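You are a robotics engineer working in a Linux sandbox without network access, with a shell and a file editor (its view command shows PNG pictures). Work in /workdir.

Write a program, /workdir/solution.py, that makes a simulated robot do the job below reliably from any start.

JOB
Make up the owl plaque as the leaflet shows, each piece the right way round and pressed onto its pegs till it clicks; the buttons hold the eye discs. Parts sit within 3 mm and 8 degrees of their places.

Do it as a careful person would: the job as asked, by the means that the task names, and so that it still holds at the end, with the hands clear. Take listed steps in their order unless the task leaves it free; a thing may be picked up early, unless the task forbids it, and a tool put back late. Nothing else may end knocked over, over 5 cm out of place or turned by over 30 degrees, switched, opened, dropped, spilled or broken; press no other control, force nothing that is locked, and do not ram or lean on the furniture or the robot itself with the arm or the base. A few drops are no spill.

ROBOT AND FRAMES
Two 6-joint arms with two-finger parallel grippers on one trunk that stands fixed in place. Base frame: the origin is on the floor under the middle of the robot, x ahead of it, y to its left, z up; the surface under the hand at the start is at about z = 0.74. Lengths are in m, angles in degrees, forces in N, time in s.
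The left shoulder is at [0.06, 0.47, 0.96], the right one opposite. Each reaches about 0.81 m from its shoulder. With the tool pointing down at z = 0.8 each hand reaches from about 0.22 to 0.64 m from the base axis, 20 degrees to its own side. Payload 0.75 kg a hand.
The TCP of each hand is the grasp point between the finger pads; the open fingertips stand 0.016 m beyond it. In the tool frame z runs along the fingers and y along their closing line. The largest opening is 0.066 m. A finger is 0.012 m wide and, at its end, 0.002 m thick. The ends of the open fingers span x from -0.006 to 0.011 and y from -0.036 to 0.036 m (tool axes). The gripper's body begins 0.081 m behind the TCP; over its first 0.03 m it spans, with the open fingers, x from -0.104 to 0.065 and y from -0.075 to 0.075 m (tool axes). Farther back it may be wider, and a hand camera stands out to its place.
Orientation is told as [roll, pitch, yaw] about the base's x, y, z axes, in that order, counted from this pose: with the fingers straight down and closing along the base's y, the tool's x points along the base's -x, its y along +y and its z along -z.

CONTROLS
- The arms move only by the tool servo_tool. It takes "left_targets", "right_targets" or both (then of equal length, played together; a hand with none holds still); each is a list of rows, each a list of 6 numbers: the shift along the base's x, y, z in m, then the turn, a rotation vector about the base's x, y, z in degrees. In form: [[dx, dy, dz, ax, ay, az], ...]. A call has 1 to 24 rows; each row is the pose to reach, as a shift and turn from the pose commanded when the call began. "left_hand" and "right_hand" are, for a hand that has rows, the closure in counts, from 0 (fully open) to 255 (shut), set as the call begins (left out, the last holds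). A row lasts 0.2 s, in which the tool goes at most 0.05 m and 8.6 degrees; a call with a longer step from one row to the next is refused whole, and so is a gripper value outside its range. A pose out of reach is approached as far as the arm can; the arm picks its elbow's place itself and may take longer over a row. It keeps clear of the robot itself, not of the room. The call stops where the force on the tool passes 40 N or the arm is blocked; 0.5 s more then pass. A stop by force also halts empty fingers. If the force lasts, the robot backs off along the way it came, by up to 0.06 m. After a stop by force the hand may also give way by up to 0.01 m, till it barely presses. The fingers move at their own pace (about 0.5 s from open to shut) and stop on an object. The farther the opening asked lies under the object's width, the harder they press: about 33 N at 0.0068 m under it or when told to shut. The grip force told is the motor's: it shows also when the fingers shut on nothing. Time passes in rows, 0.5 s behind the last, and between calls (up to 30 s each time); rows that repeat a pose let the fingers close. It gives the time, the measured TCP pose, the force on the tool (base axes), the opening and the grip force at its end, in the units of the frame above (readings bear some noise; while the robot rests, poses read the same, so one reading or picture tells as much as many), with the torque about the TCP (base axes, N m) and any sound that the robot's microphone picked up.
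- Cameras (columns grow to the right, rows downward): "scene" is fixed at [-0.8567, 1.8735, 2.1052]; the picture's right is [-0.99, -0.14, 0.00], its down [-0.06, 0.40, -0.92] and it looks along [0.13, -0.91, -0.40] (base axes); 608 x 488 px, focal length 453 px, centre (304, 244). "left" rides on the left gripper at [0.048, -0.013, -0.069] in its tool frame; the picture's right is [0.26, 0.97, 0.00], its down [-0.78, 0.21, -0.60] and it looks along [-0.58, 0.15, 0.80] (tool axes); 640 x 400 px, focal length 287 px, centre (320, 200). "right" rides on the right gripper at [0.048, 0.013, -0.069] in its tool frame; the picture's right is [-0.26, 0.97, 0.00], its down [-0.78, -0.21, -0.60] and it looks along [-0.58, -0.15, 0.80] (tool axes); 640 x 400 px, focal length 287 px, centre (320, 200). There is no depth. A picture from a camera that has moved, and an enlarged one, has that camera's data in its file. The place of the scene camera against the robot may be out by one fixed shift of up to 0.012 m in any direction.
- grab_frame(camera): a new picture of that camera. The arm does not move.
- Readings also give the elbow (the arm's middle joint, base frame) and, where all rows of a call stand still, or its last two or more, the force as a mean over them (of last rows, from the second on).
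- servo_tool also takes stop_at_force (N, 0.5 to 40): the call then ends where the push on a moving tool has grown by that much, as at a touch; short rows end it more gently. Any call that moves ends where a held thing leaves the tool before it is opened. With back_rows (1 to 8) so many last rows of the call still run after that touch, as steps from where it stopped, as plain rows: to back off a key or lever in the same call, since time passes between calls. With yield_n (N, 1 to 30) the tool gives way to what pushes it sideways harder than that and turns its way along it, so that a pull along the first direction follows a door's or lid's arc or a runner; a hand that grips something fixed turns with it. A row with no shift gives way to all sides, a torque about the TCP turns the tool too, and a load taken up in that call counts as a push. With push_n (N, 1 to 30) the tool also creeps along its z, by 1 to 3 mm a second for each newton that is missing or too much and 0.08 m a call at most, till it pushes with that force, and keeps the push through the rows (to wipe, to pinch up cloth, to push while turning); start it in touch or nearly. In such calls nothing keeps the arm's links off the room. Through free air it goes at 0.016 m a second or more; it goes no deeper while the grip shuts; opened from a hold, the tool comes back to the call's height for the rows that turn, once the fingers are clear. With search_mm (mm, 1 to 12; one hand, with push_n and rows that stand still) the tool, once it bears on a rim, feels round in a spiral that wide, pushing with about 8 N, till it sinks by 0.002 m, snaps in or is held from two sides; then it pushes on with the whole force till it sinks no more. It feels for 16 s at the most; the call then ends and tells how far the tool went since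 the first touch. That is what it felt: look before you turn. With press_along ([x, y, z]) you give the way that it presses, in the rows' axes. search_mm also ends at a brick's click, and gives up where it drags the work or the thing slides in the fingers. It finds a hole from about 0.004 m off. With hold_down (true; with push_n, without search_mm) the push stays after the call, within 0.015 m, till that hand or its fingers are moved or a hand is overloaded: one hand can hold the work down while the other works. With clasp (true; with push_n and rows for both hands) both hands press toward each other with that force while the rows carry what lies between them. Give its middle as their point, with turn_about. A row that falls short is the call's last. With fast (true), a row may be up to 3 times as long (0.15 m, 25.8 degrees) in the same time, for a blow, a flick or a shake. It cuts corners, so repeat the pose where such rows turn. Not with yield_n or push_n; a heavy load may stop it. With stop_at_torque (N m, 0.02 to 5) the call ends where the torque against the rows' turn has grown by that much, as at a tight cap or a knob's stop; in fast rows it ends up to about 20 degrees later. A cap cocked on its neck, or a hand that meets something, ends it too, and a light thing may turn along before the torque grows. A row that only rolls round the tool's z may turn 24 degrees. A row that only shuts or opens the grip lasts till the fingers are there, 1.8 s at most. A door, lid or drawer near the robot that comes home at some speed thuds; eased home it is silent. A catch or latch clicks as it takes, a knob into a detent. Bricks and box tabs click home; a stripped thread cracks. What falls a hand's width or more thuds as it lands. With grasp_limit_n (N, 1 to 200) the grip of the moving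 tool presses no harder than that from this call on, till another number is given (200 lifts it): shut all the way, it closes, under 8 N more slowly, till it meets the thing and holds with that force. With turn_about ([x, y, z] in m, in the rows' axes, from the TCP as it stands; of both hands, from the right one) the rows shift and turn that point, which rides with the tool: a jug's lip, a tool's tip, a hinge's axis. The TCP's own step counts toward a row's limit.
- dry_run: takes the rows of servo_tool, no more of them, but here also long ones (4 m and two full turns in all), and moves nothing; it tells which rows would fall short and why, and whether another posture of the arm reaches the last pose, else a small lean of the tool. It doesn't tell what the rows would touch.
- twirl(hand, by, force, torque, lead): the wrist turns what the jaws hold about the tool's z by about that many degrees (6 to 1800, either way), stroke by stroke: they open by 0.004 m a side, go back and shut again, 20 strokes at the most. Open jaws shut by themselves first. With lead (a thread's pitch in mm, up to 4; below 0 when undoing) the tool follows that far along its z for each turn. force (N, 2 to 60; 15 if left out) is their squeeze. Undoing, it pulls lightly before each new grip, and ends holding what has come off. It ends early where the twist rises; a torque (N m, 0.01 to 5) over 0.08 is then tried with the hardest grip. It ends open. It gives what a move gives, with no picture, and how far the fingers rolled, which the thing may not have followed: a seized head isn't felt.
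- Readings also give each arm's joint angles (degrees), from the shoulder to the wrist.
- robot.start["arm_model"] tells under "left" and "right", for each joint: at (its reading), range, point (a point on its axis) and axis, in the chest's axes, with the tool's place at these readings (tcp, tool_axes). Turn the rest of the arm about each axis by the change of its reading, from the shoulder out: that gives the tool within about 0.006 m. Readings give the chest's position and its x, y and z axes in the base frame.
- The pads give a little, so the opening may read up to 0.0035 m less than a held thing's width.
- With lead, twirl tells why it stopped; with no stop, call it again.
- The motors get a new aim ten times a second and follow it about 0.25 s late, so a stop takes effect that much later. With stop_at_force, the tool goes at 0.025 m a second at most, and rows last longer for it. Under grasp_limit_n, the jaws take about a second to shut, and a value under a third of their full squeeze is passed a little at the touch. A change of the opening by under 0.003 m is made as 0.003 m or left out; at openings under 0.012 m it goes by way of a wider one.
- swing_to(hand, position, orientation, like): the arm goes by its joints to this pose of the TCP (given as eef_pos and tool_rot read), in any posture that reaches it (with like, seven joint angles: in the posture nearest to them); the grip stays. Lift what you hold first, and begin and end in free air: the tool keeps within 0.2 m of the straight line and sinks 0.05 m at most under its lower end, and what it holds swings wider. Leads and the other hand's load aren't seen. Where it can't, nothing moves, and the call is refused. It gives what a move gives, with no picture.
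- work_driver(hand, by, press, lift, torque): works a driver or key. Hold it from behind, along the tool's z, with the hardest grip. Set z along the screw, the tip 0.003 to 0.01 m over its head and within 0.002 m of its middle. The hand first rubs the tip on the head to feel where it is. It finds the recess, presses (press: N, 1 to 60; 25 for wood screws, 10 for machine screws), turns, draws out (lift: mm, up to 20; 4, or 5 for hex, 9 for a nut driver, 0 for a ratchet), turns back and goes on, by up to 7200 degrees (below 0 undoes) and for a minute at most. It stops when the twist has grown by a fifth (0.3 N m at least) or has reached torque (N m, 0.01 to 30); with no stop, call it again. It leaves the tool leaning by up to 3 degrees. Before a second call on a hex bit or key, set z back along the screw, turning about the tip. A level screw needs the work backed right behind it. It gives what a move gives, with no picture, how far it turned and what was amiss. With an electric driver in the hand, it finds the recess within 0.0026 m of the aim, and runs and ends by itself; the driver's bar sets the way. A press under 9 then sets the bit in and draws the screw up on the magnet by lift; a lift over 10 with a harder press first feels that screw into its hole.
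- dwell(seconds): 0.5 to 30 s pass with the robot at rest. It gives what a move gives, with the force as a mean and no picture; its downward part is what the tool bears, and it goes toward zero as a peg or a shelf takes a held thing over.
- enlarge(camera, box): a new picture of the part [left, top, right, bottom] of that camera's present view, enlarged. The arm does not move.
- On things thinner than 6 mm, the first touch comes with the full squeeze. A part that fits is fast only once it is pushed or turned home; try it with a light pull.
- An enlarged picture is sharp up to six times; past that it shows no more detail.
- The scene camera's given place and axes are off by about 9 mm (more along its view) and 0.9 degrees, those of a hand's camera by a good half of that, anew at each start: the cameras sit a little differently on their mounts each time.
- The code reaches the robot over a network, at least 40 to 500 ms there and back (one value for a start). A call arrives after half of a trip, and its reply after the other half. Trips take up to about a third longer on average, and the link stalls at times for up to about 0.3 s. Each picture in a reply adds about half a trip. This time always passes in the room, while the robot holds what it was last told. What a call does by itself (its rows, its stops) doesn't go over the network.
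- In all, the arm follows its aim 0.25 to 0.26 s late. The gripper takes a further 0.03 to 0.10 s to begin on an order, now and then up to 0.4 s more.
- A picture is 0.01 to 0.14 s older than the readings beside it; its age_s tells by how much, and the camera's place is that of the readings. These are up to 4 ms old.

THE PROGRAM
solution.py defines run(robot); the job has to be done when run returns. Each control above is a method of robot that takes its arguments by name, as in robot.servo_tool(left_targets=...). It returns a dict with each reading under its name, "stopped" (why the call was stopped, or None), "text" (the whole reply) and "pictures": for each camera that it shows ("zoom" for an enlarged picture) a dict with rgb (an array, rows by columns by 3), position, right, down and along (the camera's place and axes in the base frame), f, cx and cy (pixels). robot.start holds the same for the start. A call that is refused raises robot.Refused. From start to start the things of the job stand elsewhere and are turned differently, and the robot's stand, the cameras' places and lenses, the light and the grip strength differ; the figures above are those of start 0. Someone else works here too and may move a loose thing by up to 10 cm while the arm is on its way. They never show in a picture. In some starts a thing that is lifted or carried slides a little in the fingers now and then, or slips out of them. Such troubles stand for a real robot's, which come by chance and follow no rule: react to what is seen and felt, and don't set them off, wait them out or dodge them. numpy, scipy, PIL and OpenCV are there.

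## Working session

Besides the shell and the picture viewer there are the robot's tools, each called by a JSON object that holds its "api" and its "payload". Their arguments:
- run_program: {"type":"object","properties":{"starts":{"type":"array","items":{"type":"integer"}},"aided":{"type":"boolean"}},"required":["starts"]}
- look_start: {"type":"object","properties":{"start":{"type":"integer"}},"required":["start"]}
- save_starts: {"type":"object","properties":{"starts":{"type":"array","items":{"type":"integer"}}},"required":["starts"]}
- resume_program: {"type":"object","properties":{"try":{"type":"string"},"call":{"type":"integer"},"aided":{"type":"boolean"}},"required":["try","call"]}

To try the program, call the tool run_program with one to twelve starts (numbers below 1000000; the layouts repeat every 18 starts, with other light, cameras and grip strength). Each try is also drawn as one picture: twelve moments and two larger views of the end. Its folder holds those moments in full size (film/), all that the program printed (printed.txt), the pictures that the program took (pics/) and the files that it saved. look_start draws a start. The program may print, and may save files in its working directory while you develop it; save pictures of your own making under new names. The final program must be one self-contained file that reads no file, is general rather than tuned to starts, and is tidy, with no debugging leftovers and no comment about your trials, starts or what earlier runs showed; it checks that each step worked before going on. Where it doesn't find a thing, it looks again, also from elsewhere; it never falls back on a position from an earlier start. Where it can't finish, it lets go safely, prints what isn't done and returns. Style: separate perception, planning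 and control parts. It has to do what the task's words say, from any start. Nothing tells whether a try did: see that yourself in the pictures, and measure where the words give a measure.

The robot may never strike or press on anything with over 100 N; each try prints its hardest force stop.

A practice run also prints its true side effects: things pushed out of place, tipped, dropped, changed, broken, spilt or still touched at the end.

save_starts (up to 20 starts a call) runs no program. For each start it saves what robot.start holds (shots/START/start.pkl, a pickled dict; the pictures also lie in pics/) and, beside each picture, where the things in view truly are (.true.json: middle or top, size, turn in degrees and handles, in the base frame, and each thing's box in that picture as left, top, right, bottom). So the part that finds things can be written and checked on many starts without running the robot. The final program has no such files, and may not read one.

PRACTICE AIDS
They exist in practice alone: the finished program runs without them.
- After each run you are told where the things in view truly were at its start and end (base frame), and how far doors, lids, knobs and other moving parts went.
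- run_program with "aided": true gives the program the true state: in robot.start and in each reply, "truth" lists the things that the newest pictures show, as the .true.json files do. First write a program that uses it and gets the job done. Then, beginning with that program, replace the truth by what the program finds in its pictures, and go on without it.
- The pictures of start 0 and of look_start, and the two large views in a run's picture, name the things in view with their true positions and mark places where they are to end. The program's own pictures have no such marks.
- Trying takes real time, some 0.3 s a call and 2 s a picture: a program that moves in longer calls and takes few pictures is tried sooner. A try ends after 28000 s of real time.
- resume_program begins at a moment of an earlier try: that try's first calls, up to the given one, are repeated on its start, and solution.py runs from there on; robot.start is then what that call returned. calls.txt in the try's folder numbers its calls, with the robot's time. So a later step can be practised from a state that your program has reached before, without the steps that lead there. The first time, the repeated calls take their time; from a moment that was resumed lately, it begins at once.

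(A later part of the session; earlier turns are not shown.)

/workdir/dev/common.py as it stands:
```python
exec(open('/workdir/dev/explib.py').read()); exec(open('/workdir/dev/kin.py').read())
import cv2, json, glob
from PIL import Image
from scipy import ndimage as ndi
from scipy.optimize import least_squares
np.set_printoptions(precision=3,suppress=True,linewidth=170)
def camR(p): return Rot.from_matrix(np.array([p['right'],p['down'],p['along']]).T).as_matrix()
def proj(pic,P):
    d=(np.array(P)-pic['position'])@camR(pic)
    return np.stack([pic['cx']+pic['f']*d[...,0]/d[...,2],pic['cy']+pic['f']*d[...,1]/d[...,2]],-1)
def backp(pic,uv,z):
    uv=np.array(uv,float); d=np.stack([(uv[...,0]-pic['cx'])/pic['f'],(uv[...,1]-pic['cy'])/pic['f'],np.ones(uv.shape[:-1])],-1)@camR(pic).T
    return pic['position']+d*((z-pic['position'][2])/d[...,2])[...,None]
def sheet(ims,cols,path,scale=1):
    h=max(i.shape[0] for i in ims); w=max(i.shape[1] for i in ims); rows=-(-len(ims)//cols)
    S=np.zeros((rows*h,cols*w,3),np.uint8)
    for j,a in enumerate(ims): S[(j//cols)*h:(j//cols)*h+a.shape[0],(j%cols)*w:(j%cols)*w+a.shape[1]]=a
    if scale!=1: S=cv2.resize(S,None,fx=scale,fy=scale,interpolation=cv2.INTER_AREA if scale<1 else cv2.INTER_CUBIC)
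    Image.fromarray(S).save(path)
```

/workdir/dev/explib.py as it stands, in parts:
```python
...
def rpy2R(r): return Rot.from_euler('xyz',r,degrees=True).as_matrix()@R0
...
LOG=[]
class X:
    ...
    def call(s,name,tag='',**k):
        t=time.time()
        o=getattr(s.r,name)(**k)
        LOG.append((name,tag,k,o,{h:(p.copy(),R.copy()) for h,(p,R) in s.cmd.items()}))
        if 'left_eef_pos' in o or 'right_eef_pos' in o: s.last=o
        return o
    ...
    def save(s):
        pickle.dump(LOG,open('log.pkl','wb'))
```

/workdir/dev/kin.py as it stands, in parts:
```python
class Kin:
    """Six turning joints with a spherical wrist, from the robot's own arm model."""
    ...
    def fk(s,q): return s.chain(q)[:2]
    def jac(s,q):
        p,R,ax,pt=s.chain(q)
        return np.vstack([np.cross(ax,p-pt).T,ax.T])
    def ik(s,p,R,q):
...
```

```bash
cd /workdir && cat > dev/ctl0.py <<'E'
class Arm:
    BAND=np.radians([0.2,1.3,0.9,0.28,0.5,0.15])
    def __init__(s,x,h):
        s.x=x; s.h=h; s.K=Kin(x.r.start,h); s.read(x.r.start); s.qc=s.q.copy()
        s.cp,s.cR=s.p.copy(),s.R.copy(); s.hi=s.BAND.copy(); s.lo=-s.BAND.copy()
    def read(s,o):
        s.o=o; h=s.h
        s.p=np.array(o[h+'_eef_pos']); s.R=rpy2R(o[h+'_tool_rot'])
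        qr=np.radians(np.array(o[h+'_joint angles'])[Kin.USED]); q=qr.copy()
        for _ in range(2):
            p,R=s.K.fk(q); J=s.K.jac(q)
            A=np.vstack([J[:3]/5e-5,J[3:]/7e-4,np.eye(6)/7e-4])
            b=np.r_[(s.p-p)/5e-5,Rot.from_matrix(s.R@R.T).as_rotvec()/7e-4,(qr-q)/7e-4]
            q=q+np.linalg.lstsq(A,b,rcond=None)[0]
        s.q=q
    def send(s,qs,tag='',grip=None,**k):
        rows=[]
        for q in qs:
            p,R=s.K.fk(q); rows.append([float(v) for v in np.r_[p-s.cp,Rot.from_matrix(R@s.cR.T).as_rotvec(degrees=True)]])
        a={s.h+'_targets':rows}
        if grip is not None: a[s.h+'_hand']=grip
        q0=s.q.copy(); s.cp,s.cR=p,R; s.qc=np.array(q); s.x.cmd[s.h]=(p,R)
        o=s.x.call('servo_tool',tag,**a,**k); s.read(o)
        LOG[-1][4]['q']=s.q.copy(); LOG[-1][4]['qc']=s.qc.copy()
        if 'reach' in o['text'] or o['stopped']: print('!!',tag,o['stopped'],[l for l in o['text'].split('\n') if 'reach' in l])
        mv=s.q-q0; e=s.qc-s.q
        s.hi=np.where(mv>np.radians(.12),e,np.maximum(s.hi,e)); s.lo=np.where(mv<-np.radians(.12),e,np.minimum(s.lo,e))
        return o
    def ikdown(s,p,R):
        sh=s.K.pt[1]; az=np.arctan2(p[1]-sh[1],p[0]-sh[0]); sg=s.K.ax[0][2]
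        yaw=np.arctan2(-R[1,0],-R[0,0])
        q,e=s.K.ik(np.array(p),R,[az*sg,.4,1.3,0,1.4,((az-yaw)*sg+np.pi)%(2*np.pi)-np.pi])
        q[5]=(q[5]+np.pi)%(2*np.pi)-np.pi
        ok=e<1e-4 and (q>s.K.lim[:,0]+.07).all() and (q<s.K.lim[:,1]-.07).all() and q[2]>.4
        return q,ok
    def go(s,p,R,tag='go',grip=None):
        q,ok=s.ikdown(p,R); assert ok,(p,np.degrees(q))
        p1,_=s.K.fk(s.qc); n=int(max(np.linalg.norm(p-p1)/.035,np.abs(q-s.qc).sum()/np.radians(7.5)))+1
        qs=[]
        for i in range(1,n+1):
            qi=s.qc+(q-s.qc)*i/n; pi,Ri=s.K.fk(qi); pi[2]=p1[2]+(p[2]-p1[2])*i/n
            qs.append(s.K.ik(pi,Ri,qi)[0])
        for i in range(0,n,18): o=s.send(qs[i:i+18],tag,grip)
        return o
    def settle(s,p,R,tol=3e-4,n=8,tag='settle',vb=False):
        qd,_=s.K.ik(np.array(p),R,s.q)
        for i in range(n):
            pc,Rc=s.K.fk(s.q); er=np.degrees(Rot.from_matrix(R@Rc.T).as_rotvec())
            if vb: print('   ',i,'err',((p-pc)*1000).round(1),er.round(2),'dq',np.degrees(qd-s.q).round(2),'e',np.degrees(s.qc-s.q).round(2))
            if np.linalg.norm(p-pc)<tol and np.linalg.norm(er)<.25: break
            d=qd-s.q; e=s.qc-s.q; th=np.radians(.02)
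            e=np.where(d>th,np.maximum(e,s.hi-.1*s.BAND),np.where(d<-th,np.minimum(e,s.lo+.1*s.BAND),e))
            s.send([qd+e],tag)
        return i
E
cat > dev/e4.py <<'E'
def proj(pic,P):
    d=np.array(P)-pic['position']; z=d@pic['along']
    return np.stack([pic['cx']+pic['f']*(d@pic['right'])/z,pic['cy']+pic['f']*(d@pic['down'])/z],-1)
def run(robot):
    np.set_printoptions(precision=2,suppress=True,linewidth=170)
    x=X(robot); A={h:Arm(x,h) for h in('left','right')}
    rng=np.random.default_rng(0)
    A['left'].go(np.array([.3,.35,1.0]),rpy2R([0,0,0]))
    a=A['right']
    for P in ([.36,-.03,.83],[.38,-.25,.80]):
        P=np.array(P); a.go(P,rpy2R([0,0,20]))
        for k in range(9):
            T=P+rng.normal(size=3)*.002; print('target',k); a.settle(T,rpy2R([0,0,20+rng.normal()*.5]),vb=True)
    a.go(np.array([.35,-.2,.9]),rpy2R([0,0,0]))
    things={'right':[('disc',.292,-.271,.03),('perch',.375,-.178,.075),('wing',.504,-.301,.05),('button',.538,-.136,.02),('board',.33,.012,.08),('board',.38,0.012,.08),('board',.43,.012,.08)],
            'left':[('belly',.377,.163,.05),('beak',.505,.134,.02),('wing',.456,.287,.05),('board',.33,.012,.08),('board',.43,.012,.08)]}
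    off={'right':np.array([.012,-.011,0]),'left':np.array([.002,.003,0])}
    for h in ('right','left'):
        a=A[h]; sg=1 if h=='left' else -1
        for name,px,py,r in things[h]:
            best=None
            for yaw in range(-180,180,15):
                R=rpy2R([0,18,yaw]); c=np.array([px,py,.93])-off[h]; p=c-R@[.048,-.013*sg,-.069]
                q,ok=a.ikdown(p,R)
                if ok:
                    sc=abs(q[5])-q[2]+(3 if px>.5 and abs(yaw)<50 else 0)*0
                    if best is None or sc<best[0]: best=(sc,p,R,yaw)
            if best is None: print('none',name); continue
            print(name,best[3]); a.go(best[1],best[2]); a.settle(best[1],best[2],tol=.002,n=3)
            o=x.call('grab_frame',name,camera=h); pic=o['pictures'][h]
            uv=proj(pic,np.array([px,py,.75])-off[h]); hw=(r+.02)*287/.17
            b=[uv[0]-hw,max(0,uv[1]-hw),uv[0]+hw,uv[1]+hw]
            x.call('enlarge',name,camera=h,box=[int(v) for v in b])
        a.go(np.array([.33,sg*.30,.93]),rpy2R([0,0,0]))
        for g in (0,128,255):
            a.send([a.qc]*3,'grip',grip=g)
            x.call('grab_frame',f'grip{g}',camera=h); x.call('enlarge',f'grip{g}',camera=h,box=[190,80,450,230])
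        a.send([a.qc]*3,'grip',grip=0)
    x.save()
E
cat dev/explib.py dev/kin.py dev/ctl0.py dev/e4.py > solution.py
```

```text
(no output)
```

{"api": "run_program", "payload": {"starts": [3]}}

```text
start 3: the program ran to its end; ended at 217 s after 228 calls; force stops 0; side effects: none; picture: runs/006_start3/film.png
truly, at the start (base frame, m): owl back board middle [0.38, 0.012, 0.753], turned -90.0 degrees; eye disc middle [0.347, 0.258, 0.745], turned -118.0 degrees; eye disc middle [0.292, -0.271, 0.745], turned 53.0 degrees; owl perch middle [0.375, -0.178, 0.745], turned 29.0 degrees; owl belly middle [0.377, 0.163, 0.745], turned -141.0 degrees; owl beak middle [0.505, 0.134, 0.745], turned -177.0 degrees; owl wing middle [0.456, 0.287, 0.745], turned 118.0 degrees; owl wing middle [0.504, -0.301, 0.745], turned 28.0 degrees; eye button middle [0.538, -0.136, 0.745], turned -1.0 degrees; eye button middle [0.531, -0.032, 0.745], turned -179.0 degrees
truly, at the end (base frame, m): owl back board middle [0.38, 0.012, 0.753], turned -90.0 degrees; eye disc middle [0.347, 0.258, 0.745], turned -118.0 degrees; eye disc middle [0.292, -0.271, 0.745], turned 53.0 degrees; owl perch middle [0.375, -0.178, 0.745], turned 29.0 degrees; owl belly middle [0.377, 0.163, 0.745], turned -141.0 degrees; owl beak middle [0.505, 0.134, 0.745], turned -177.0 degrees; owl wing middle [0.456, 0.287, 0.745], turned 118.0 degrees; owl wing middle [0.504, -0.301, 0.745], turned 28.0 degrees; eye button middle [0.531, -0.032, 0.745], turned -179.0 degrees; bead box middle [0.238, 0.535, 0.749], turned -82.0 degrees; ribbon reel middle [0.388, 0.585, 0.749], turned -110.0 degrees; pink mailer right inner wall middle [0.266, 0.626, 0.741], turned to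 0.0 degrees (shut 90.0, open 0.0); pink mailer right wall top middle [0.266, 0.66, 0.741], turned to 0.0 degrees (shut 90.0, open 0.0); pink mailer right outer wall middle [0.266, 0.695, 0.741], turned to -0.0 degrees (shut 90.0, open 0.0)
truly, parts that move: pink mailer right inner wall turns from 90 (shut) to 0 (open) degrees: 0 at the start, 0 to 0 on the way, 0 at the end; pink mailer right wall top turns from 90 (shut) to 0 (open) degrees: 0 at the start, 0 to 0 on the way, 0 at the end; pink mailer right outer wall turns from 90 (shut) to 0 (open) degrees: -0 at the start, -0 to -0 on the way, -0 at the end
 -0.04] dq [ 0.01 -0.01  0.02 -0.06 -0.14  0.1 ] e [ 0.63  1.12 -0.4  -1.11 -0.62  1.36]
    6 err [1.  0.2 1.5] [ 0.13 -0.32 -0.05] dq [-0.03 -0.23  0.02 -0.1  -0.12  0.09] e [ 0.6   0.89 -0.38 -1.21 -0.74  1.45]
    7 err [-0.1  0.3  1.3] [0.13 0.04 0.45] dq [-0.03 -0.18 -0.02  0.18  0.15 -0.61] e [ 0.25 -0.26 -0.39 -1.03 -0.59  0.85]
target 7
    0 err [2.  0.8 0.6] [-0.26 -0.15  0.72] dq [ 0.08  0.23 -0.56 -0.42  0.36 -0.35] e [ 0.23 -0.38 -0.4  -1.29 -0.05  1.31]
    1 err [ 0.9 -0.  -1.3] [ 0.17  0.17 -0.13] dq [-0.2   0.3  -0.19  0.33 -0.07 -0.3 ] e [ 0.41  1.06 -1.12 -0.97 -0.12  1.  ]
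    2 err [ 0.1 -1.4  0.3] [-0.07 -0.04 -0.24] dq [-0.14 -0.12  0.16 -0.11 -0.03  0.18] e [ 0.11  0.94 -0.96 -1.08 -0.56  1.18]
    3 err [-0.9 -0.9 -0.1] [-0.1   0.17  0.06] dq [-0.05 -0.06  0.14  0.02  0.12 -0.12] e [ 0.06 -0.31 -0.33 -1.05 -0.44  1.17]
    4 err [-1.3 -0.4 -0. ] [-0.15  0.15  0.19] dq [ 0.07 -0.07  0.14 -0.06  0.14 -0.08] e [ 0.13 -0.39 -0.19 -1.11 -0.04  1.09]
    5 err [ 0.9  1.3 -0.7] [ 0.13 -0.03 -0.04] dq [ 0.03  0.25 -0.26  0.12 -0.09 -0.02] e [ 0.42 -0.14 -0.45 -0.99 -0.13  1.07]
    6 err [ 0.8  0.9 -0.6] [ 0.08  0.04 -0.05] dq [-0.01  0.24 -0.27  0.12  0.01 -0.03] e [ 0.41  1.04 -1.14 -0.87 -0.38  1.04]
    7 err [0.4 1.  0.3] [ 0.08  0.06 -0.04] dq [ 0.04  0.08 -0.22  0.14  0.15 -0.02] e [ 0.45  1.13 -1.36 -0.73 -0.23  1.02]
target 8
    0 err [-0.4 -5.  -3.8] [-0.1   0.29 -0.46] dq [-0.62  0.21  0.63  0.11 -0.55 -0.23] e [ 0.36  1.16 -1.22 -0.62 -0.05  1.  ]
    1 err [-0.8 -1.3  0.6] [-0.23 -0.11  0.13] dq [ 0.04 -0.26  0.3  -0.36 -0.01  0.16] e [ 0.2   0.9  -0.24 -0.98 -0.19  1.16]
    2 err [0.4 0.1 1.7] [ 0.06 -0.24  0.09] dq [ 0.02 -0.28  0.05 -0.12 -0.01  0.02] e [ 0.36 -0.29 -0.19 -1.1  -0.2   1.18]
    3 err [1.4 0.9 1.7] [ 0.12 -0.21  0.04] dq [ 0.01 -0.12 -0.24 -0.02  0.12 -0.02] e [ 0.37 -0.41 -0.42 -1.13 -0.08  1.16]
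    4 err [-0.2  0.3  0. ] [-0.02  0.06  0.05] dq [ 0.04  0.03 -0.06  0.02  0.08 -0.02] e [ 0.41 -0.38 -1.19 -1.1   0.01  1.14]
    5 err [-0.5 -0.2  0. ] [-0.15  0.12  0.04] dq [ 0.05  0.01 -0.02 -0.08  0.2   0.07] e [ 0.46  0.78 -1.21 -1.09  0.21  1.21]
    6 err [-0.2 -0.  -0.4] [-0.04 -0.07  0.04] dq [ 0.05  0.01  0.08 -0.1  -0.13  0.08] e [ 0.5   0.8  -1.13 -1.2   0.08  1.29]
    7 err [-0.6  0.6 -0.3] [0.18 0.05 0.16] dq [ 0.04 -0.02  0.11  0.25 -0.15 -0.3 ] e [ 0.54  0.78 -0.41 -0.95 -0.17  0.98]
disc 45
perch 45
wing 15
button -60
board -15
board -45
board -60
belly -45
beak 45
wing -30
board 0
board 45
```

```bash
cd /workdir; cut -c1-150 runs/006_start3/printed.txt | head -110
```

```text
target 0
    0 err [3.1 4.1 1.7] [ 0.3  -0.84 -0.03] dq [ 0.18  0.42 -1.14 -0.55 -0.    0.4 ] e [ 0.21  0.54 -1.11 -0.55 -0.16  0.49]
    1 err [-0.8  1.2  0.5] [-0.1  -0.03 -0.06] dq [ 0.17  0.14 -0.36 -0.08  0.28  0.26] e [ 0.39  0.67 -1.46 -0.64  0.12  0.75]
    2 err [0.  0.5 0.5] [-0.1  -0.    0.03] dq [ 0.05  0.12 -0.32 -0.06  0.28  0.05] e [ 0.44  0.79 -1.78 -0.7   0.73  0.8 ]
    3 err [ 0.6 -0.1  0.3] [-0.12  0.02  0.03] dq [-0.04  0.12 -0.29 -0.06  0.28 -0.05] e [ 0.4   0.91 -2.07 -0.76  1.01  0.75]
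    4 err [ 0.7 -0.2  0.3] [-0.12  0.03 -0.03] dq [-0.06  0.12 -0.29 -0.05  0.28 -0.01] e [ 0.17  1.03 -2.36 -0.81  1.29  0.49]
    5 err [-0.1 -0.5 -1.8] [ 0.26 -0.05 -0.06] dq [-0.06 -0.13  0.62  0.11 -0.73 -0.04] e [ 0.11  0.9  -1.74 -0.7   0.56  0.45]
    6 err [-1.5 -2.7 -3.5] [-0.54  0.4  -0.14] dq [-0.04  0.12  0.48  0.03  0.07  0.09] e [ 0.07 -1.05 -0.71 -0.55  0.24  0.54]
    7 err [0.9 0.3 0.5] [-0.02  0.02  0.05] dq [-0.07  0.16 -0.4   0.01  0.27 -0.12] e [ 0.    0.93 -1.11 -0.54  0.78  0.66]
target 1
    0 err [-0.4  1.5  4.1] [ 0.24 -0.14  0.63] dq [ 0.12 -0.3  -0.26  0.02  0.29 -0.51] e [-0.05  0.72 -1.81 -0.53  0.88  0.28]
    1 err [ 0.3  0.3 -0.7] [ 0.17 -0.07  0.  ] dq [-0.03  0.01  0.11  0.04 -0.31 -0.04] e [ 0.39 -0.9  -1.69 -0.48  0.57  0.24]
    2 err [-0.4 -1.  -2.8] [-0.19  0.2  -0.12] dq [-0.05  0.2   0.19  0.07 -0.12  0.04] e [-0.08 -0.71 -1.01 -0.42  0.45  0.29]
    3 err [-1.   0.1 -1.8] [-0.37 -0.09  0.22] dq [ 0.2   0.23 -0.08 -0.3   0.1   0.08] e [ 0.12  0.82 -1.08 -0.72  0.55  0.37]
    4 err [-0.4  0.  -0.6] [ 0.01 -0.09 -0.04] dq [ 0.06 -0.04  0.19 -0.07 -0.21  0.12] e [ 0.43  0.78 -1.42 -0.79  0.34  0.49]
    5 err [-0.3 -0.6 -0.8] [ 0.06  0.21 -0.01] dq [-0.09 -0.03  0.22  0.22 -0.13 -0.15] e [ 0.34 -0.61 -0.95 -0.57  0.21  0.34]
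    6 err [-0.3 -0.6  0. ] [ 0.02  0.28 -0.02] dq [-0.1  -0.03  0.06  0.26  0.11 -0.17] e [ 0.04 -0.64 -0.89 -0.31  0.32  0.09]
    7 err [ 0.7 -0.7  0.1] [-0.16 -0.08 -0.12] dq [-0.05  0.02 -0.05 -0.17  0.12  0.13] e [-0.01 -0.63 -0.94 -0.48  0.45  0.23]
target 2
    0 err [-0.4 -3.3 -4.3] [-0.02  0.05 -0.29] dq [-0.18 -0.26  1.38  0.03 -1.08  0.1 ] e [-0.02 -0.58 -1.31 -0.51  0.43  0.14]
    1 err [-0.3  0.4  1.2] [ 0.14 -0.07 -0.28] dq [ 0.04 -0.19  0.1   0.02 -0.07  0.32] e [ 0.03 -0.77 -0.88 -0.48  0.31  0.46]
    2 err [-0.3  0.4  1.1] [ 0.13 -0.07 -0.08] dq [ 0.04 -0.17  0.1   0.02 -0.08  0.12] e [ 0.36 -0.93 -0.79 -0.46  0.23  0.57]
    3 err [-0.4  0.1  0.3] [0.06 0.01 0.01] dq [ 0.03 -0.1   0.11  0.04 -0.06  0.  ] e [ 0.39 -1.03 -0.67 -0.42  0.16  0.58]
    4 err [ 0.9  0.3 -1.2] [-0.31 -0.01  0.09] dq [ 0.    0.43 -0.56 -0.19  0.38 -0.02] e [ 0.4  -0.6  -1.23 -0.61  0.54  0.56]
    5 err [ 1.4  0.3 -1.3] [ 0.05 -0.05  0.2 ] dq [-0.1   0.26 -0.22 -0.02 -0.12 -0.3 ] e [ 0.29  0.92 -1.55 -0.63  0.43  0.26]
    6 err [1.5 0.6 1.1] [ 0.28 -0.15  0.09] dq [-0.1  -0.03 -0.16  0.03 -0.12 -0.21] e [-0.06  0.88 -1.71 -0.59  0.3   0.05]
    7 err [ 0.5 -0.4  0.7] [-0.04  0.08  0.1 ] dq [-0.09 -0.02 -0.1   0.04  0.2  -0.2 ] e [-0.14 -0.49 -1.81 -0.55  0.5  -0.15]
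target 3
    0 err [-4.3  2.2 -1.3] [-0.12  0.11 -0.3 ] dq [ 0.5   0.09  0.09  0.02 -0.02  0.79] e [-0.06 -0.48 -1.82 -0.53  0.66 -0.17]
    1 err [ 0.5 -0.4  1. ] [-0.13  0.09 -0.28] dq [-0.08  0.02 -0.25  0.    0.39  0.2 ] e [ 0.3   0.77 -1.57 -0.52  0.94  0.45]
    2 err [0.9 1.1 0.1] [ 0.34 -0.09 -0.2 ] dq [-0.07  0.04 -0.1   0.13 -0.27  0.09] e [-0.1   0.81 -1.83 -0.4   0.66  0.54]
    3 err [-0.2  1.6  0.1] [ 0.21 -0.2   0.03] dq [ 0.13  0.04 -0.09 -0.05 -0.23  0.12] e [ 0.02  0.85 -1.92 -0.45  0.44  0.65]
    4 err [-0.9 -0.6 -1. ] [-0.14  0.14  0.12] dq [ 0.03  0.02  0.15  0.04  0.01 -0.1 ] e [ 0.31  0.88 -1.77 -0.41  0.45  0.55]
    5 err [-0.4 -0.9 -0.8] [-0.15  0.13 -0.17] dq [-0.03 -0.    0.16  0.03  0.03  0.12] e [ 0.27  0.88 -1.49 -0.38  0.49 -0.03]
    6 err [ 0.5 -0.4  0.1] [-0.08 -0.01  0.04] dq [-0.05  0.03 -0.08 -0.05  0.11 -0.07] e [-0.01  0.91 -1.58 -0.44  0.73  0.47]
    7 err [0.6 0.1 0.2] [ 0.03 -0.11  0.01] dq [-0.02  0.02 -0.08 -0.08 -0.02 -0.  ] e [-0.03  0.93 -1.76 -0.51  0.7  -0.02]
target 4
    0 err [ 4.1 -0.1  3.5] [ 0.01 -0.1   0.9 ] dq [-0.35  0.13 -0.96 -0.08  0.77 -1.22] e [-0.04  0.93 -1.82 -0.59  0.49 -0.02]
    1 err [0.  0.7 0.6] [ 0.04 -0.11 -0.1 ] dq [ 0.07 -0.   -0.13 -0.07  0.03  0.19] e [ 0.02  0.93 -1.94 -0.66  0.69  0.17]
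    2 err [-0.7 -0.1 -1.2] [-0.04 -0.06 -0.09] dq [ 0.08 -0.01  0.26 -0.08 -0.25  0.19] e [ 0.37  0.92 -1.68 -0.74  0.44  0.65]
    3 err [-1.  -1.4 -1.4] [-0.11  0.36 -0.07] dq [-0.08 -0.03  0.34  0.25 -0.01 -0.09] e [ 0.29  0.89 -1.33 -0.49  0.42  0.55]
    4 err [-0.2 -1.7 -1.2] [-0.32  0.01 -0.17] dq [-0.02 -0.03  0.3  -0.18  0.01  0.21] e [ 0.02 -0.51 -1.02 -0.59  0.43  0.39]
    5 err [ 0.4 -0.3  0. ] [-0.09 -0.12  0.04] dq [ 0.    0.   -0.01 -0.16  0.02  0.02] e [ 0.02 -0.5  -1.03 -0.75  0.44  0.56]
    6 err [ 0.4 -0.2  0. ] [-0.07 -0.09  0.03] dq [-0.    0.02 -0.05 -0.12  0.03  0.01] e [ 0.02 -0.48 -1.08 -0.87  0.47  0.57]
    7 err [-1.1  0.2  0.1] [-0.06  0.2  -0.04] dq [ 0.06  0.01 -0.05  0.14  0.2   0.04] e [ 0.07  0.81 -1.63 -0.73  0.67  0.61]
target 5
    0 err [-0.1  3.1 -1.6] [-0.1   0.31 -0.23] dq [ 0.13  0.86 -1.3   0.22  0.69  0.28] e [ 0.27  0.81 -1.72 -0.4   1.03  0.42]
    1 err [ 1.4  2.4 -0.3] [ 0.39 -0.15 -0.33] dq [-0.02  0.32 -0.55  0.1  -0.18  0.28] e [ 0.25  1.13 -2.27 -0.3   0.85  0.69]
    2 err [ 0.6  0.  -1.2] [-0.03 -0.09  0.11] dq [-0.02  0.16 -0.05 -0.1  -0.14 -0.09] e [ 0.23  1.29 -2.32 -0.4   0.71  0.6 ]
    3 err [-0.8 -0.3  0.7] [0.11 0.15 0.01] dq [-0.02 -0.2   0.25  0.2  -0.05 -0.09] e [ 0.02  1.09 -2.08 -0.5   0.66  0.31]
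    4 err [ 0.  -0.1  0.2] [ 0.22 -0.08 -0.03] dq [-0.03 -0.2   0.34  0.06 -0.36 -0.02] e [-0.01 -0.67 -0.79 -0.37  0.29  0.29]
target 6
    0 err [ 2.1 -2.6  0. ] [ 0.22 -0.08 -0.66] dq [-0.37 -0.39  0.73  0.06 -0.57  0.28] e [-0.01 -0.67 -0.79 -0.37  0.29  0.29]
    1 err [ 1.2 -0.1  1.4] [ 0.31 -0.13 -0.1 ] dq [-0.14 -0.23  0.15  0.07 -0.25 -0.06] e [-0.15 -0.9  -0.64 -0.3   0.04  0.52]
    2 err [0.  1.  0.8] [-0.04 -0.2   0.23] dq [ 0.13  0.05 -0.27 -0.2   0.13 -0.03] e [-0.02 -0.85 -0.9  -0.5   0.18  0.27]
    3 err [-0.8 -0.3 -0.1] [-0.34  0.03  0.17] dq [ 0.11  0.08 -0.13 -0.18  0.35  0.01] e [ 0.35  1.03 -2.12 -0.68  0.59  0.28]
    4 err [-0.7 -1.  -0.6] [-0.42  0.1   0.14] dq [ 0.06  0.07 -0.02 -0.16  0.34 -0.02] e [ 0.4   1.11 -2.13 -0.84  0.93  0.26]
    5 err [-0.8 -0.5 -0.5] [-0.11  0.03 -0.04] dq [ 0.05 -0.07  0.24 -0.04 -0.06  0.1 ] e [ 0.46  1.03 -1.9  -0.88  0.87  0.36]
    6 err [ 1.  -0.   0.5] [ 0.46  0.25 -0.09] dq [-0.26 -0.1   0.08  0.5  -0.22 -0.35] e [ 0.19 -0.82 -0.91 -0.38  0.42  0.16]
    7 err [ 1.4 -0.1  1. ] [ 0.14  0.17 -0.17] dq [-0.21  0.05 -0.31  0.24  0.24 -0.13] e [-0.21 -0.76 -1.22 -0.15  0.66  0.03]
target 7
    0 err [-2.9  1.4  0.6] [-0.19 -0.3   0.51] dq [ 0.48 -0.15  0.16 -0.38 -0.03  0.1 ] e [ 0.01  0.99 -2.21 -0.52  0.96  0.23]
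    1 err [-0.2  0.2  0.9] [ 0.14 -0.05  0.01] dq [ 0.02 -0.16  0.13  0.04 -0.11 -0.  ] e [ 0.19 -0.8  -1.18 -0.49  0.6   0.22]
    2 err [0.3 0.6 0.4] [ 0.28 -0.07 -0.02] dq [-0.02 -0.09  0.1   0.11 -0.28 -0.04] e [ 0.17 -0.89 -1.09 -0.38  0.32  0.18]
    3 err [ 0.5 -0.3  0.1] [-0.03 -0.16 -0.11] dq [-0.   -0.05  0.07 -0.17 -0.09  0.17] e [ 0.03 -0.94 -1.01 -0.55  0.23  0.35]
    4 err [ 0.2  0.  -0.1] [-0.04 -0.15 -0.09] dq [ 0.04 -0.    0.03 -0.15 -0.08  0.19] e [ 0.07 -0.94 -0.98 -0.7   0.16  0.54]
target 8
    0 err [0.8 0.7 2.3] [-0.04 -0.15  0.19] dq [ 0.02 -0.01 -0.45 -0.15  0.42 -0.11] e [ 0.07 -0.94 -0.98 -0.7   0.16  0.54]
    1 err [-2.2 -2.6 -2.7] [-0.62  0.48  0.05] dq [ 0.02  0.06  0.43  0.05  0.3  -0.04] e [ 0.19 -0.88 -1.69 -0.65  0.58  0.32]
    2 err [0.3 0.6 0.4] [ 0.04 -0.07  0.07] dq [ 0.02  0.04 -0.17 -0.04  0.05 -0.03] e [ 0.22  0.95 -1.24 -0.61  0.63  0.29]
    3 err [0.5 1.1 1. ] [ 0.23 -0.24  0.08] dq [ 0.05 -0.07 -0.07 -0.07 -0.18 -0.01] e [ 0.27  0.87 -1.67 -0.69  0.45  0.28]
    4 err [-1.2 -0.4 -0.4] [-0.18  0.35 -0.13] dq [ 0.01  0.07 -0.05  0.2   0.33  0.07] e [ 0.28 -0.74 -1.72 -0.49  0.54  0.36]
    5 err [-1.1 -0.6 -0.5] [-0.21  0.31 -0.12] dq [0.01 0.05 0.   0.15 0.3  0.08] e [ 0.29  0.95 -1.72 -0.35  0.84  0.61]
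    6 err [-0.1  0.2 -0.4] [ 0.03 -0.01  0.26] dq [ 0.02  0.03  0.03  0.01 -0.08 -0.24] e [ 0.31  0.98 -1.69 -0.34  0.76  0.37]
    7 err [0.4 0.5 0.7] [ 0.1  -0.19  0.03] dq [ 0.03 -0.07 -0.01 -0.11 -0.11  0.04] e [ 0.34  0.9  -1.34 -0.44  0.48  0.33]
target 0
    0 err [3.2 1.9 4.2] [ 0.08 -1.11  0.74] dq [ 0.25 -0.52 -0.19 -0.8  -0.25  0.08] e [ 0.18 -0.14 -0.45 -0.8  -0.37  0.75]
    1 err [-2.7 -0.8 -0.5] [-0.34 -0.04  0.17] dq [ 0.29 -0.22  0.54 -0.43 -0.16  0.42] e [ 0.62 -0.36 -1.09 -1.22 -0.53  1.16]
    2 err [-1.6 -1.4 -1. ] [-0.27  0.53 -0.25] dq [-0.07  0.13  0.04  0.11  0.42  0.1 ] e [ 0.55 -0.23 -0.5  -1.11 -0.11  1.26]
    3 err [ 3.1  0.9 -0.7] [ 0.32 -0.82  0.16] dq [-0.04  0.11 -0.01 -0.29 -0.96  0.  ] e [ 0.16  1.01 -0.51 -1.11 -0.25  1.26]
    4 err [1.5 1.2 0.1] [ 0.28 -0.46 -0.04] dq [ 0.04 -0.   -0.01 -0.04 -0.52  0.11] e [ 0.2   1.01 -0.52 -1.15 -0.77  1.37]
    5 err [ 0.1 -0.2  0.9] [-0.07 -0.03  0.02] dq [ 0.01 -0.11 -0.03 -0.11  0.15  0.07] e [ 0.54  0.9  -0.55 -1.26 -0.62  1.44]
    6 err [-0.   0.1  0.4] [ 0.14 -0.07  0.13] dq [-0.02 -0.1   0.09  0.1  -0.13 -0.22] e [ 0.52 -0.2  -0.91 -1.16 -0.43  1.22]
    7 err [-0.1 -0.3 -0. ] [ 0.11 -0.03  0.11] dq [-0.06 -0.07  0.13  0.1  -0.15 -0.24] e [ 0.46 -0.27 -0.46 -1.04 -0.72  0.94]
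target 1
    0 err [-1.3  3.   1.1] [ 0.11 -0.03 -0.24] dq [ 0.44 -0.1  -0.12  0.1   0.12  0.61] e [ 0.46 -0.27 -0.46 -1.04 -0.72  0.94]
    1 err [0.3 0.7 0.5] [ 0.01 -0.13 -0.35] dq [ 0.1  -0.04 -0.07 -0.09 -0.    0.51] e [ 0.63 -0.31 -0.9  -1.13 -0.48  1.71]
    2 err [ 0.5 -0.9 -0.3] [-0.04  0.07  0.19] dq [-0.15  0.07 -0.04  0.02  0.05 -0.35] e [ 0.48 -0.24 -0.93 -1.12 -0.42  1.36]
    3 err [-0.6 -0.4 -0.5] [-0.14  0.19  0.08] dq [ 0.01  0.08 -0.01 -0.01  0.17 -0.06] e [ 0.19  0.98 -0.95 -1.13 -0.25  0.89]
    4 err [-0.6 -0.5 -0.7] [-0.1   0.13 -0.02] dq [ 0.    0.07  0.07 -0.01  0.03  0.03] e [ 0.19  1.05 -0.88 -1.14 -0.22  0.92]
    5 err [-1.1  0.3 -0.7] [0.13 0.25 0.41] dq [ 0.01  0.05  0.09  0.34 -0.02 -0.64] e [ 0.2   1.1  -0.46 -0.8  -0.24  0.71]
    6 err [-0.5 -0.3 -0.2] [-0.26 -0.06 -0.29] dq [ 0.14 -0.01  0.07 -0.35  0.03  0.67] e [ 0.34  1.09 -0.38 -1.15 -0.21  1.38]
    7 err [-0.1 -0.1 -0.1] [-0.21 -0.15  0.01] dq [ 0.13 -0.    0.04 -0.36 -0.03  0.37] e [ 0.59  1.09 -0.35 -1.51 -0.24  1.75]
target 2
    0 err [ 3.7 -2.3  0.8] [ 0.25 -0.1   0.75] dq [-0.67  0.02 -0.25  0.2   0.   -1.57] e [ 0.61  1.08 -0.49 -1.31 -0.32  1.47]
    1 err [1.6 0.1 1.2] [ 0.41 -0.2   0.08] dq [-0.24 -0.17 -0.02  0.31 -0.21 -0.54] e [ 0.11  0.91 -0.88 -0.87 -0.52  0.85]
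    2 err [0.2 0.5 0.6] [-0.19 -0.36 -0.01] dq [ 0.22 -0.11  0.03 -0.49 -0.11  0.57] e [ 0.34 -0.29 -0.85 -1.36 -0.64  1.43]
    3 err [-1.4 -0.   0.1] [-0.07  0.23  0.16] dq [ 0.08 -0.06  0.08  0.1   0.21 -0.16] e [ 0.67 -0.35 -0.5  -1.26 -0.42  1.3 ]
    4 err [-1.  -1.3 -0.8] [-0.06  0.4  -0.11] dq [-0.17  0.06  0.09  0.25  0.2  -0.23] e [ 0.5  -0.29 -0.4  -1.02 -0.22  1.06]
    5 err [ 0.4 -0.8  0.2] [-0.18  0.14 -0.35] dq [-0.1   0.06 -0.17 -0.1   0.32  0.33] e [ 0.26  0.84 -0.57 -1.11  0.1   1.39]
    6 err [1.1 1.2 0.2] [ 0.25 -0.11  0.17] dq [-0.03  0.08 -0.2   0.21 -0.11 -0.35] e [ 0.23  0.92 -0.99 -0.91 -0.01  1.04]
    7 err [1.8 0.2 0.2] [-0.02 -0.32 -0.01] dq [-0.03  0.07 -0.18 -0.27 -0.13  0.17] e [ 0.2   0.99 -1.18 -1.17 -0.14  1.21]
target 3
    0 err [ 3.2  3.  -2.9] [-0.02 -0.05 -1.71] dq [ 0.13  0.96 -0.97 -0.07 -0.01  1.88] e [ 0.19  1.06 -1.13 -1.24 -0.29  1.37]
    1 err [1.4 1.7 0.7] [ 0.32 -0.08 -0.01] dq [-0.02  0.08 -0.33  0.31  0.01 -0.22] e [ 0.46  1.14 -1.46 -0.93 -0.29  1.14]
    2 err [-1.4 -0.4 -0.6] [0.03 0.25 0.02] dq [-0.01 -0.02  0.19  0.23  0.02 -0.19] e [ 0.45  1.12 -1.27 -0.71 -0.27  0.95]
    3 err [-0.6 -1.3 -0.3] [-0.19  0.04  0.2 ] dq [-0.04 -0.06  0.19 -0.18  0.02 -0.11] e [ 0.41  1.06 -0.47 -0.89 -0.25  0.84]
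    4 err [ 0.  -0.3  0. ] [-0.08 -0.01 -0.  ] dq [ 0.01 -0.    0.01 -0.1   0.04  0.08] e [ 0.21 -0.16 -0.47 -1.01 -0.02  0.92]
target 4
    0 err [-3.6 -1.6 -3.3] [-0.08 -0.01  0.8 ] dq [ 0.15 -0.07  1.01 -0.1  -0.9  -0.58] e [ 0.21 -0.16 -0.47 -1.01 -0.02  0.92]
```

```bash
cd /workdir && python3 - <<'E'
exec(open('dev/common.py').read())
L=pickle.load(open('runs/006_start3/log.pkl','rb'))
Z=[(i,tag,o['pictures']['zoom']) for i,(n,tag,k,o,c) in enumerate(L) if n=='enlarge']
print([(i,t,p['rgb'].shape,p['f']) for i,t,p in Z])
sheet([p['rgb'] for i,t,p in Z if t!='board'],4,'/tmp/v/a.png',0.75)
E
cat > dev/e5.py <<'E'
def run(robot):
    np.set_printoptions(precision=2,suppress=True,linewidth=170)
    x=X(robot); A={h:Arm(x,h) for h in('left','right')}
    A['left'].go(np.array([.3,.35,1.0]),rpy2R([0,0,0]))
    a=A['right']; P=np.array([.36,-.15,.85]); R=rpy2R([0,0,20])
    a.go(P+[0,0,.02],R)
    o=x.call('swing_to',hand='right',position=list(P),orientation=[0,0,20]); print(o['text']); a.read(o)
    a.cp,a.cR=P,R; a.qc,_=a.K.ik(P,R,a.q); q0=a.qc.copy()
    def show(t):
        print(t.ljust(8),'qc',np.degrees(a.qc-q0),'q',np.degrees(a.q-q0),'p',((a.p-P)*1000).round(1),'F',a.o['right_contact_force'],a.o['clock'])
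    show('swing')
    for i in range(10): a.send([a.qc]); show('zero')
    for i in range(5): a.read(x.call('dwell',seconds=1)); show('dwell')
    for i in range(5): a.send([a.qc]*6); show('zero6')
    for j in (0,4,2,1):
        for d in [.15]*10+[-.15]*16+[.15]*6:
            q=a.qc.copy(); q[j]+=np.radians(d); a.send([q]); show(f'j{j+1}')
    x.save()
E
cat dev/explib.py dev/kin.py dev/ctl0.py dev/e5.py > solution.py
```

```text
[(140, 'disc', (400, 640, 3), 679.0), (144, 'perch', (400, 640, 3), 444.8), (150, 'wing', (400, 640, 3), 526.4), (156, 'button', (400, 640, 3), 850.0), (160, 'board', (400, 640, 3), 428.2), (166, 'board', (400, 640, 3), 436.3), (172, 'board', (400, 640, 3), 426.6), (177, 'grip0', (400, 640, 3), 706.2), (180, 'grip128', (400, 640, 3), 706.2), (183, 'grip255', (400, 640, 3), 706.2), (191, 'belly', (400, 640, 3), 528.8), (197, 'beak', (400, 640, 3), 850.0), (203, 'wing', (400, 640, 3), 526.4), (209, 'board', (400, 640, 3), 426.6), (215, 'board', (400, 640, 3), 446.5), (220, 'grip0', (400, 640, 3), 706.2), (223, 'grip128', (400, 640, 3), 706.2), (226, 'grip255', (400, 640, 3), 706.2)]
```

View /tmp/v/a.png

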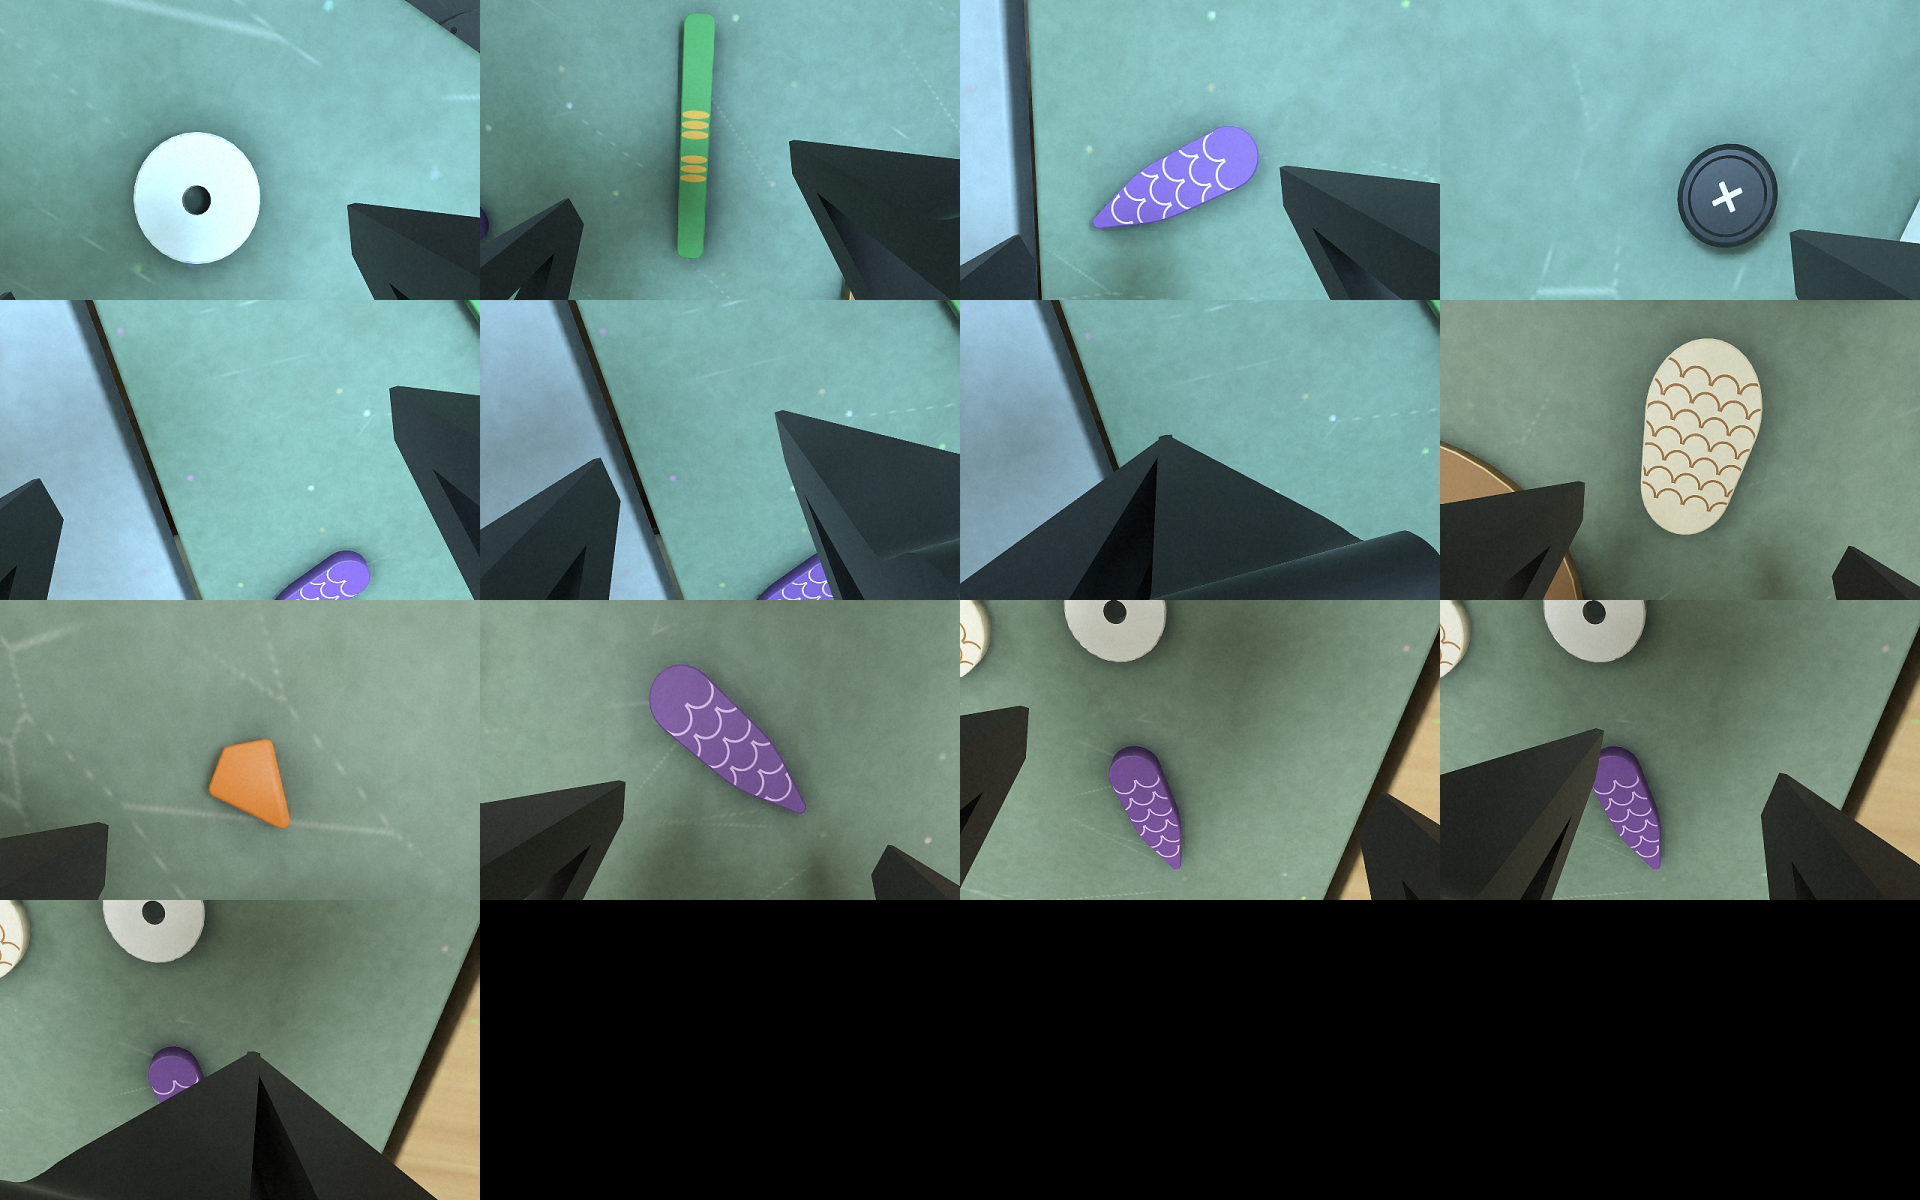

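{"api": "run_program", "payload": {"starts": [3]}}

```text
start 3: the program ran to its end; ended at 138 s after 151 calls; force stops 0; side effects: none; picture: runs/007_start3/film.png
truly, at the start (base frame, m): owl back board middle [0.38, 0.012, 0.753], turned -90.0 degrees; eye disc middle [0.347, 0.258, 0.745], turned -118.0 degrees; eye disc middle [0.292, -0.271, 0.745], turned 53.0 degrees; owl perch middle [0.375, -0.178, 0.745], turned 29.0 degrees; owl belly middle [0.377, 0.163, 0.745], turned -141.0 degrees; owl beak middle [0.505, 0.134, 0.745], turned -177.0 degrees; owl wing middle [0.456, 0.287, 0.745], turned 118.0 degrees; owl wing middle [0.504, -0.301, 0.745], turned 28.0 degrees; eye button middle [0.538, -0.136, 0.745], turned -1.0 degrees; eye button middle [0.531, -0.032, 0.745], turned -179.0 degrees
truly, at the end (base frame, m): owl back board middle [0.38, 0.012, 0.753], turned -90.0 degrees; eye disc middle [0.347, 0.258, 0.745], turned -118.0 degrees; eye disc middle [0.292, -0.271, 0.745], turned 53.0 degrees; owl perch middle [0.375, -0.178, 0.745], turned 29.0 degrees; owl belly middle [0.377, 0.163, 0.745], turned -141.0 degrees; owl beak middle [0.505, 0.134, 0.745], turned -177.0 degrees; owl wing middle [0.456, 0.287, 0.745], turned 118.0 degrees; owl wing middle [0.504, -0.301, 0.745], turned 28.0 degrees; eye button middle [0.538, -0.136, 0.745], turned -1.0 degrees; eye button middle [0.531, -0.032, 0.745], turned -179.0 degrees; bead box middle [0.238, 0.535, 0.749], turned -82.0 degrees; ribbon reel middle [0.388, 0.585, 0.749], turned -110.0 degrees; owl leaflet middle [0.682, 0.02, 0.873], turned -90.0 degrees; pink mailer right inner wall middle [0.266, 0.626, 0.741], turned to 0.0 degrees (shut 90.0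, open 0.0); pink mailer right wall top middle [0.266, 0.66, 0.741], turned to 0.0 degrees (shut 90.0, open 0.0); pink mailer right outer wall middle [0.266, 0.695, 0.741], turned to -0.0 degrees (shut 90.0, open 0.0)
truly, parts that move: pink mailer right inner wall turns from 90 (shut) to 0 (open) degrees: 0 at the start, 0 to 0 on the way, 0 at the end; pink mailer right wall top turns from 90 (shut) to 0 (open) degrees: 0 at the start, 0 to 0 on the way, 0 at the end; pink mailer right outer wall turns from 90 (shut) to 0 (open) degrees: -0 at the start, -0 to -0 on the way, -0 at the end
-14.5] F [-1.9, -2.0, 0.0] 122.4
j2       qc [0.  0.9 0.  0.  0.  0. ] q [ 0.    1.79  0.19 -0.12  0.08 -0.12] p [ -3.3  -4.  -14.5] F [2.0, 1.1, 1.0] 123.2
j2       qc [0.   0.75 0.   0.   0.   0.  ] q [ 0.    1.76  0.25 -0.14  0.02 -0.12] p [ -3.3  -4.1 -14.5] F [-1.0, -1.7, -0.6] 124.0
j2       qc [0.  0.6 0.  0.  0.  0. ] q [ 0.01  1.78  0.21 -0.14  0.05 -0.12] p [ -3.3  -4.  -14.5] F [-1.9, -2.7, -0.6] 124.8
j2       qc [0.   0.45 0.   0.   0.   0.  ] q [ 0.01  1.77  0.2  -0.13  0.21 -0.12] p [ -3.6  -4.3 -14.3] F [2.2, 3.0, -0.9] 125.7
j2       qc [0.  0.3 0.  0.  0.  0. ] q [ 0.01  1.76  0.2  -0.12  0.1  -0.12] p [ -3.4  -4.  -14.3] F [4.2, 4.2, -0.6] 126.5
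j2       qc [0.   0.15 0.   0.   0.   0.  ] q [ 0.02  1.73  0.24 -0.11  0.08 -0.12] p [ -3.5  -4.  -14.2] F [3.0, 3.3, -3.1] 127.3
j2       qc [0. 0. 0. 0. 0. 0.] q [ 0.    1.71  0.24 -0.09  0.15 -0.08] p [ -3.6  -4.2 -14. ] F [2.9, 2.4, -2.8] 128.1
j2       qc [ 0.   -0.15  0.    0.    0.    0.  ] q [ 0.01  1.48  0.21 -0.12 -0.13 -0.12] p [ -2.4  -3.  -12.2] F [7.0, 7.6, -2.7] 129.0
j2       qc [ 0.  -0.3  0.   0.   0.   0. ] q [-0.01  1.46  0.22 -0.05 -0.12 -0.1 ] p [ -2.5  -3.  -12.1] F [3.0, 3.0, -4.2] 129.8
j2       qc [ 0.   -0.45  0.    0.    0.    0.  ] q [-0.02  1.44  0.22 -0.03  0.05 -0.1 ] p [ -2.9  -3.4 -11.9] F [3.0, 3.3, -3.8] 130.6
j2       qc [ 0.  -0.6  0.   0.   0.   0. ] q [-0.01  1.36  0.25 -0.1   0.25 -0.08] p [ -3.3  -4.  -11.4] F [3.2, 5.6, -3.0] 131.3
j2       qc [ 0.   -0.75  0.    0.    0.    0.  ] q [ 0.    1.24  0.22 -0.07  0.29 -0.08] p [ -3.2  -3.7 -10.4] F [2.9, 2.9, -5.6] 132.1
j2       qc [ 0.  -0.9  0.   0.   0.   0. ] q [-0.02  0.99  0.2  -0.08  0.31 -0.09] p [-2.7 -3.4 -8.4] F [2.3, 2.5, -3.7] 132.9
j2       qc [ 0.   -0.75  0.    0.    0.    0.  ] q [-0.    0.91  0.17 -0.1   0.3  -0.08] p [-2.5 -3.1 -7.7] F [4.5, 3.4, -2.8] 133.8
j2       qc [ 0.  -0.6  0.   0.   0.   0. ] q [ 0.01  0.85  0.3  -0.07 -0.11 -0.08] p [-2.1 -2.4 -7.8] F [6.2, 6.3, -1.7] 134.6
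j2       qc [ 0.   -0.45  0.    0.    0.    0.  ] q [-0.    0.86  0.49 -0.1  -0.31 -0.08] p [-2.3 -2.9 -8.7] F [6.3, 6.6, -1.9] 135.3
j2       qc [ 0.  -0.3  0.   0.   0.   0. ] q [-0.01  0.85  0.55 -0.21 -0.21 -0.1 ] p [-2.5 -3.7 -8.9] F [1.1, 0.7, -2.1] 136.2
j2       qc [ 0.   -0.15  0.    0.    0.    0.  ] q [-0.    0.84  0.54 -0.21 -0.21 -0.1 ] p [-2.5 -3.6 -8.8] F [2.4, 2.0, -1.1] 136.9
j2       qc [0. 0. 0. 0. 0. 0.] q [-0.02  0.83  0.55 -0.08  0.09 -0.19] p [-3.4 -4.2 -8.7] F [-3.0, -2.8, -0.6] 137.7
```

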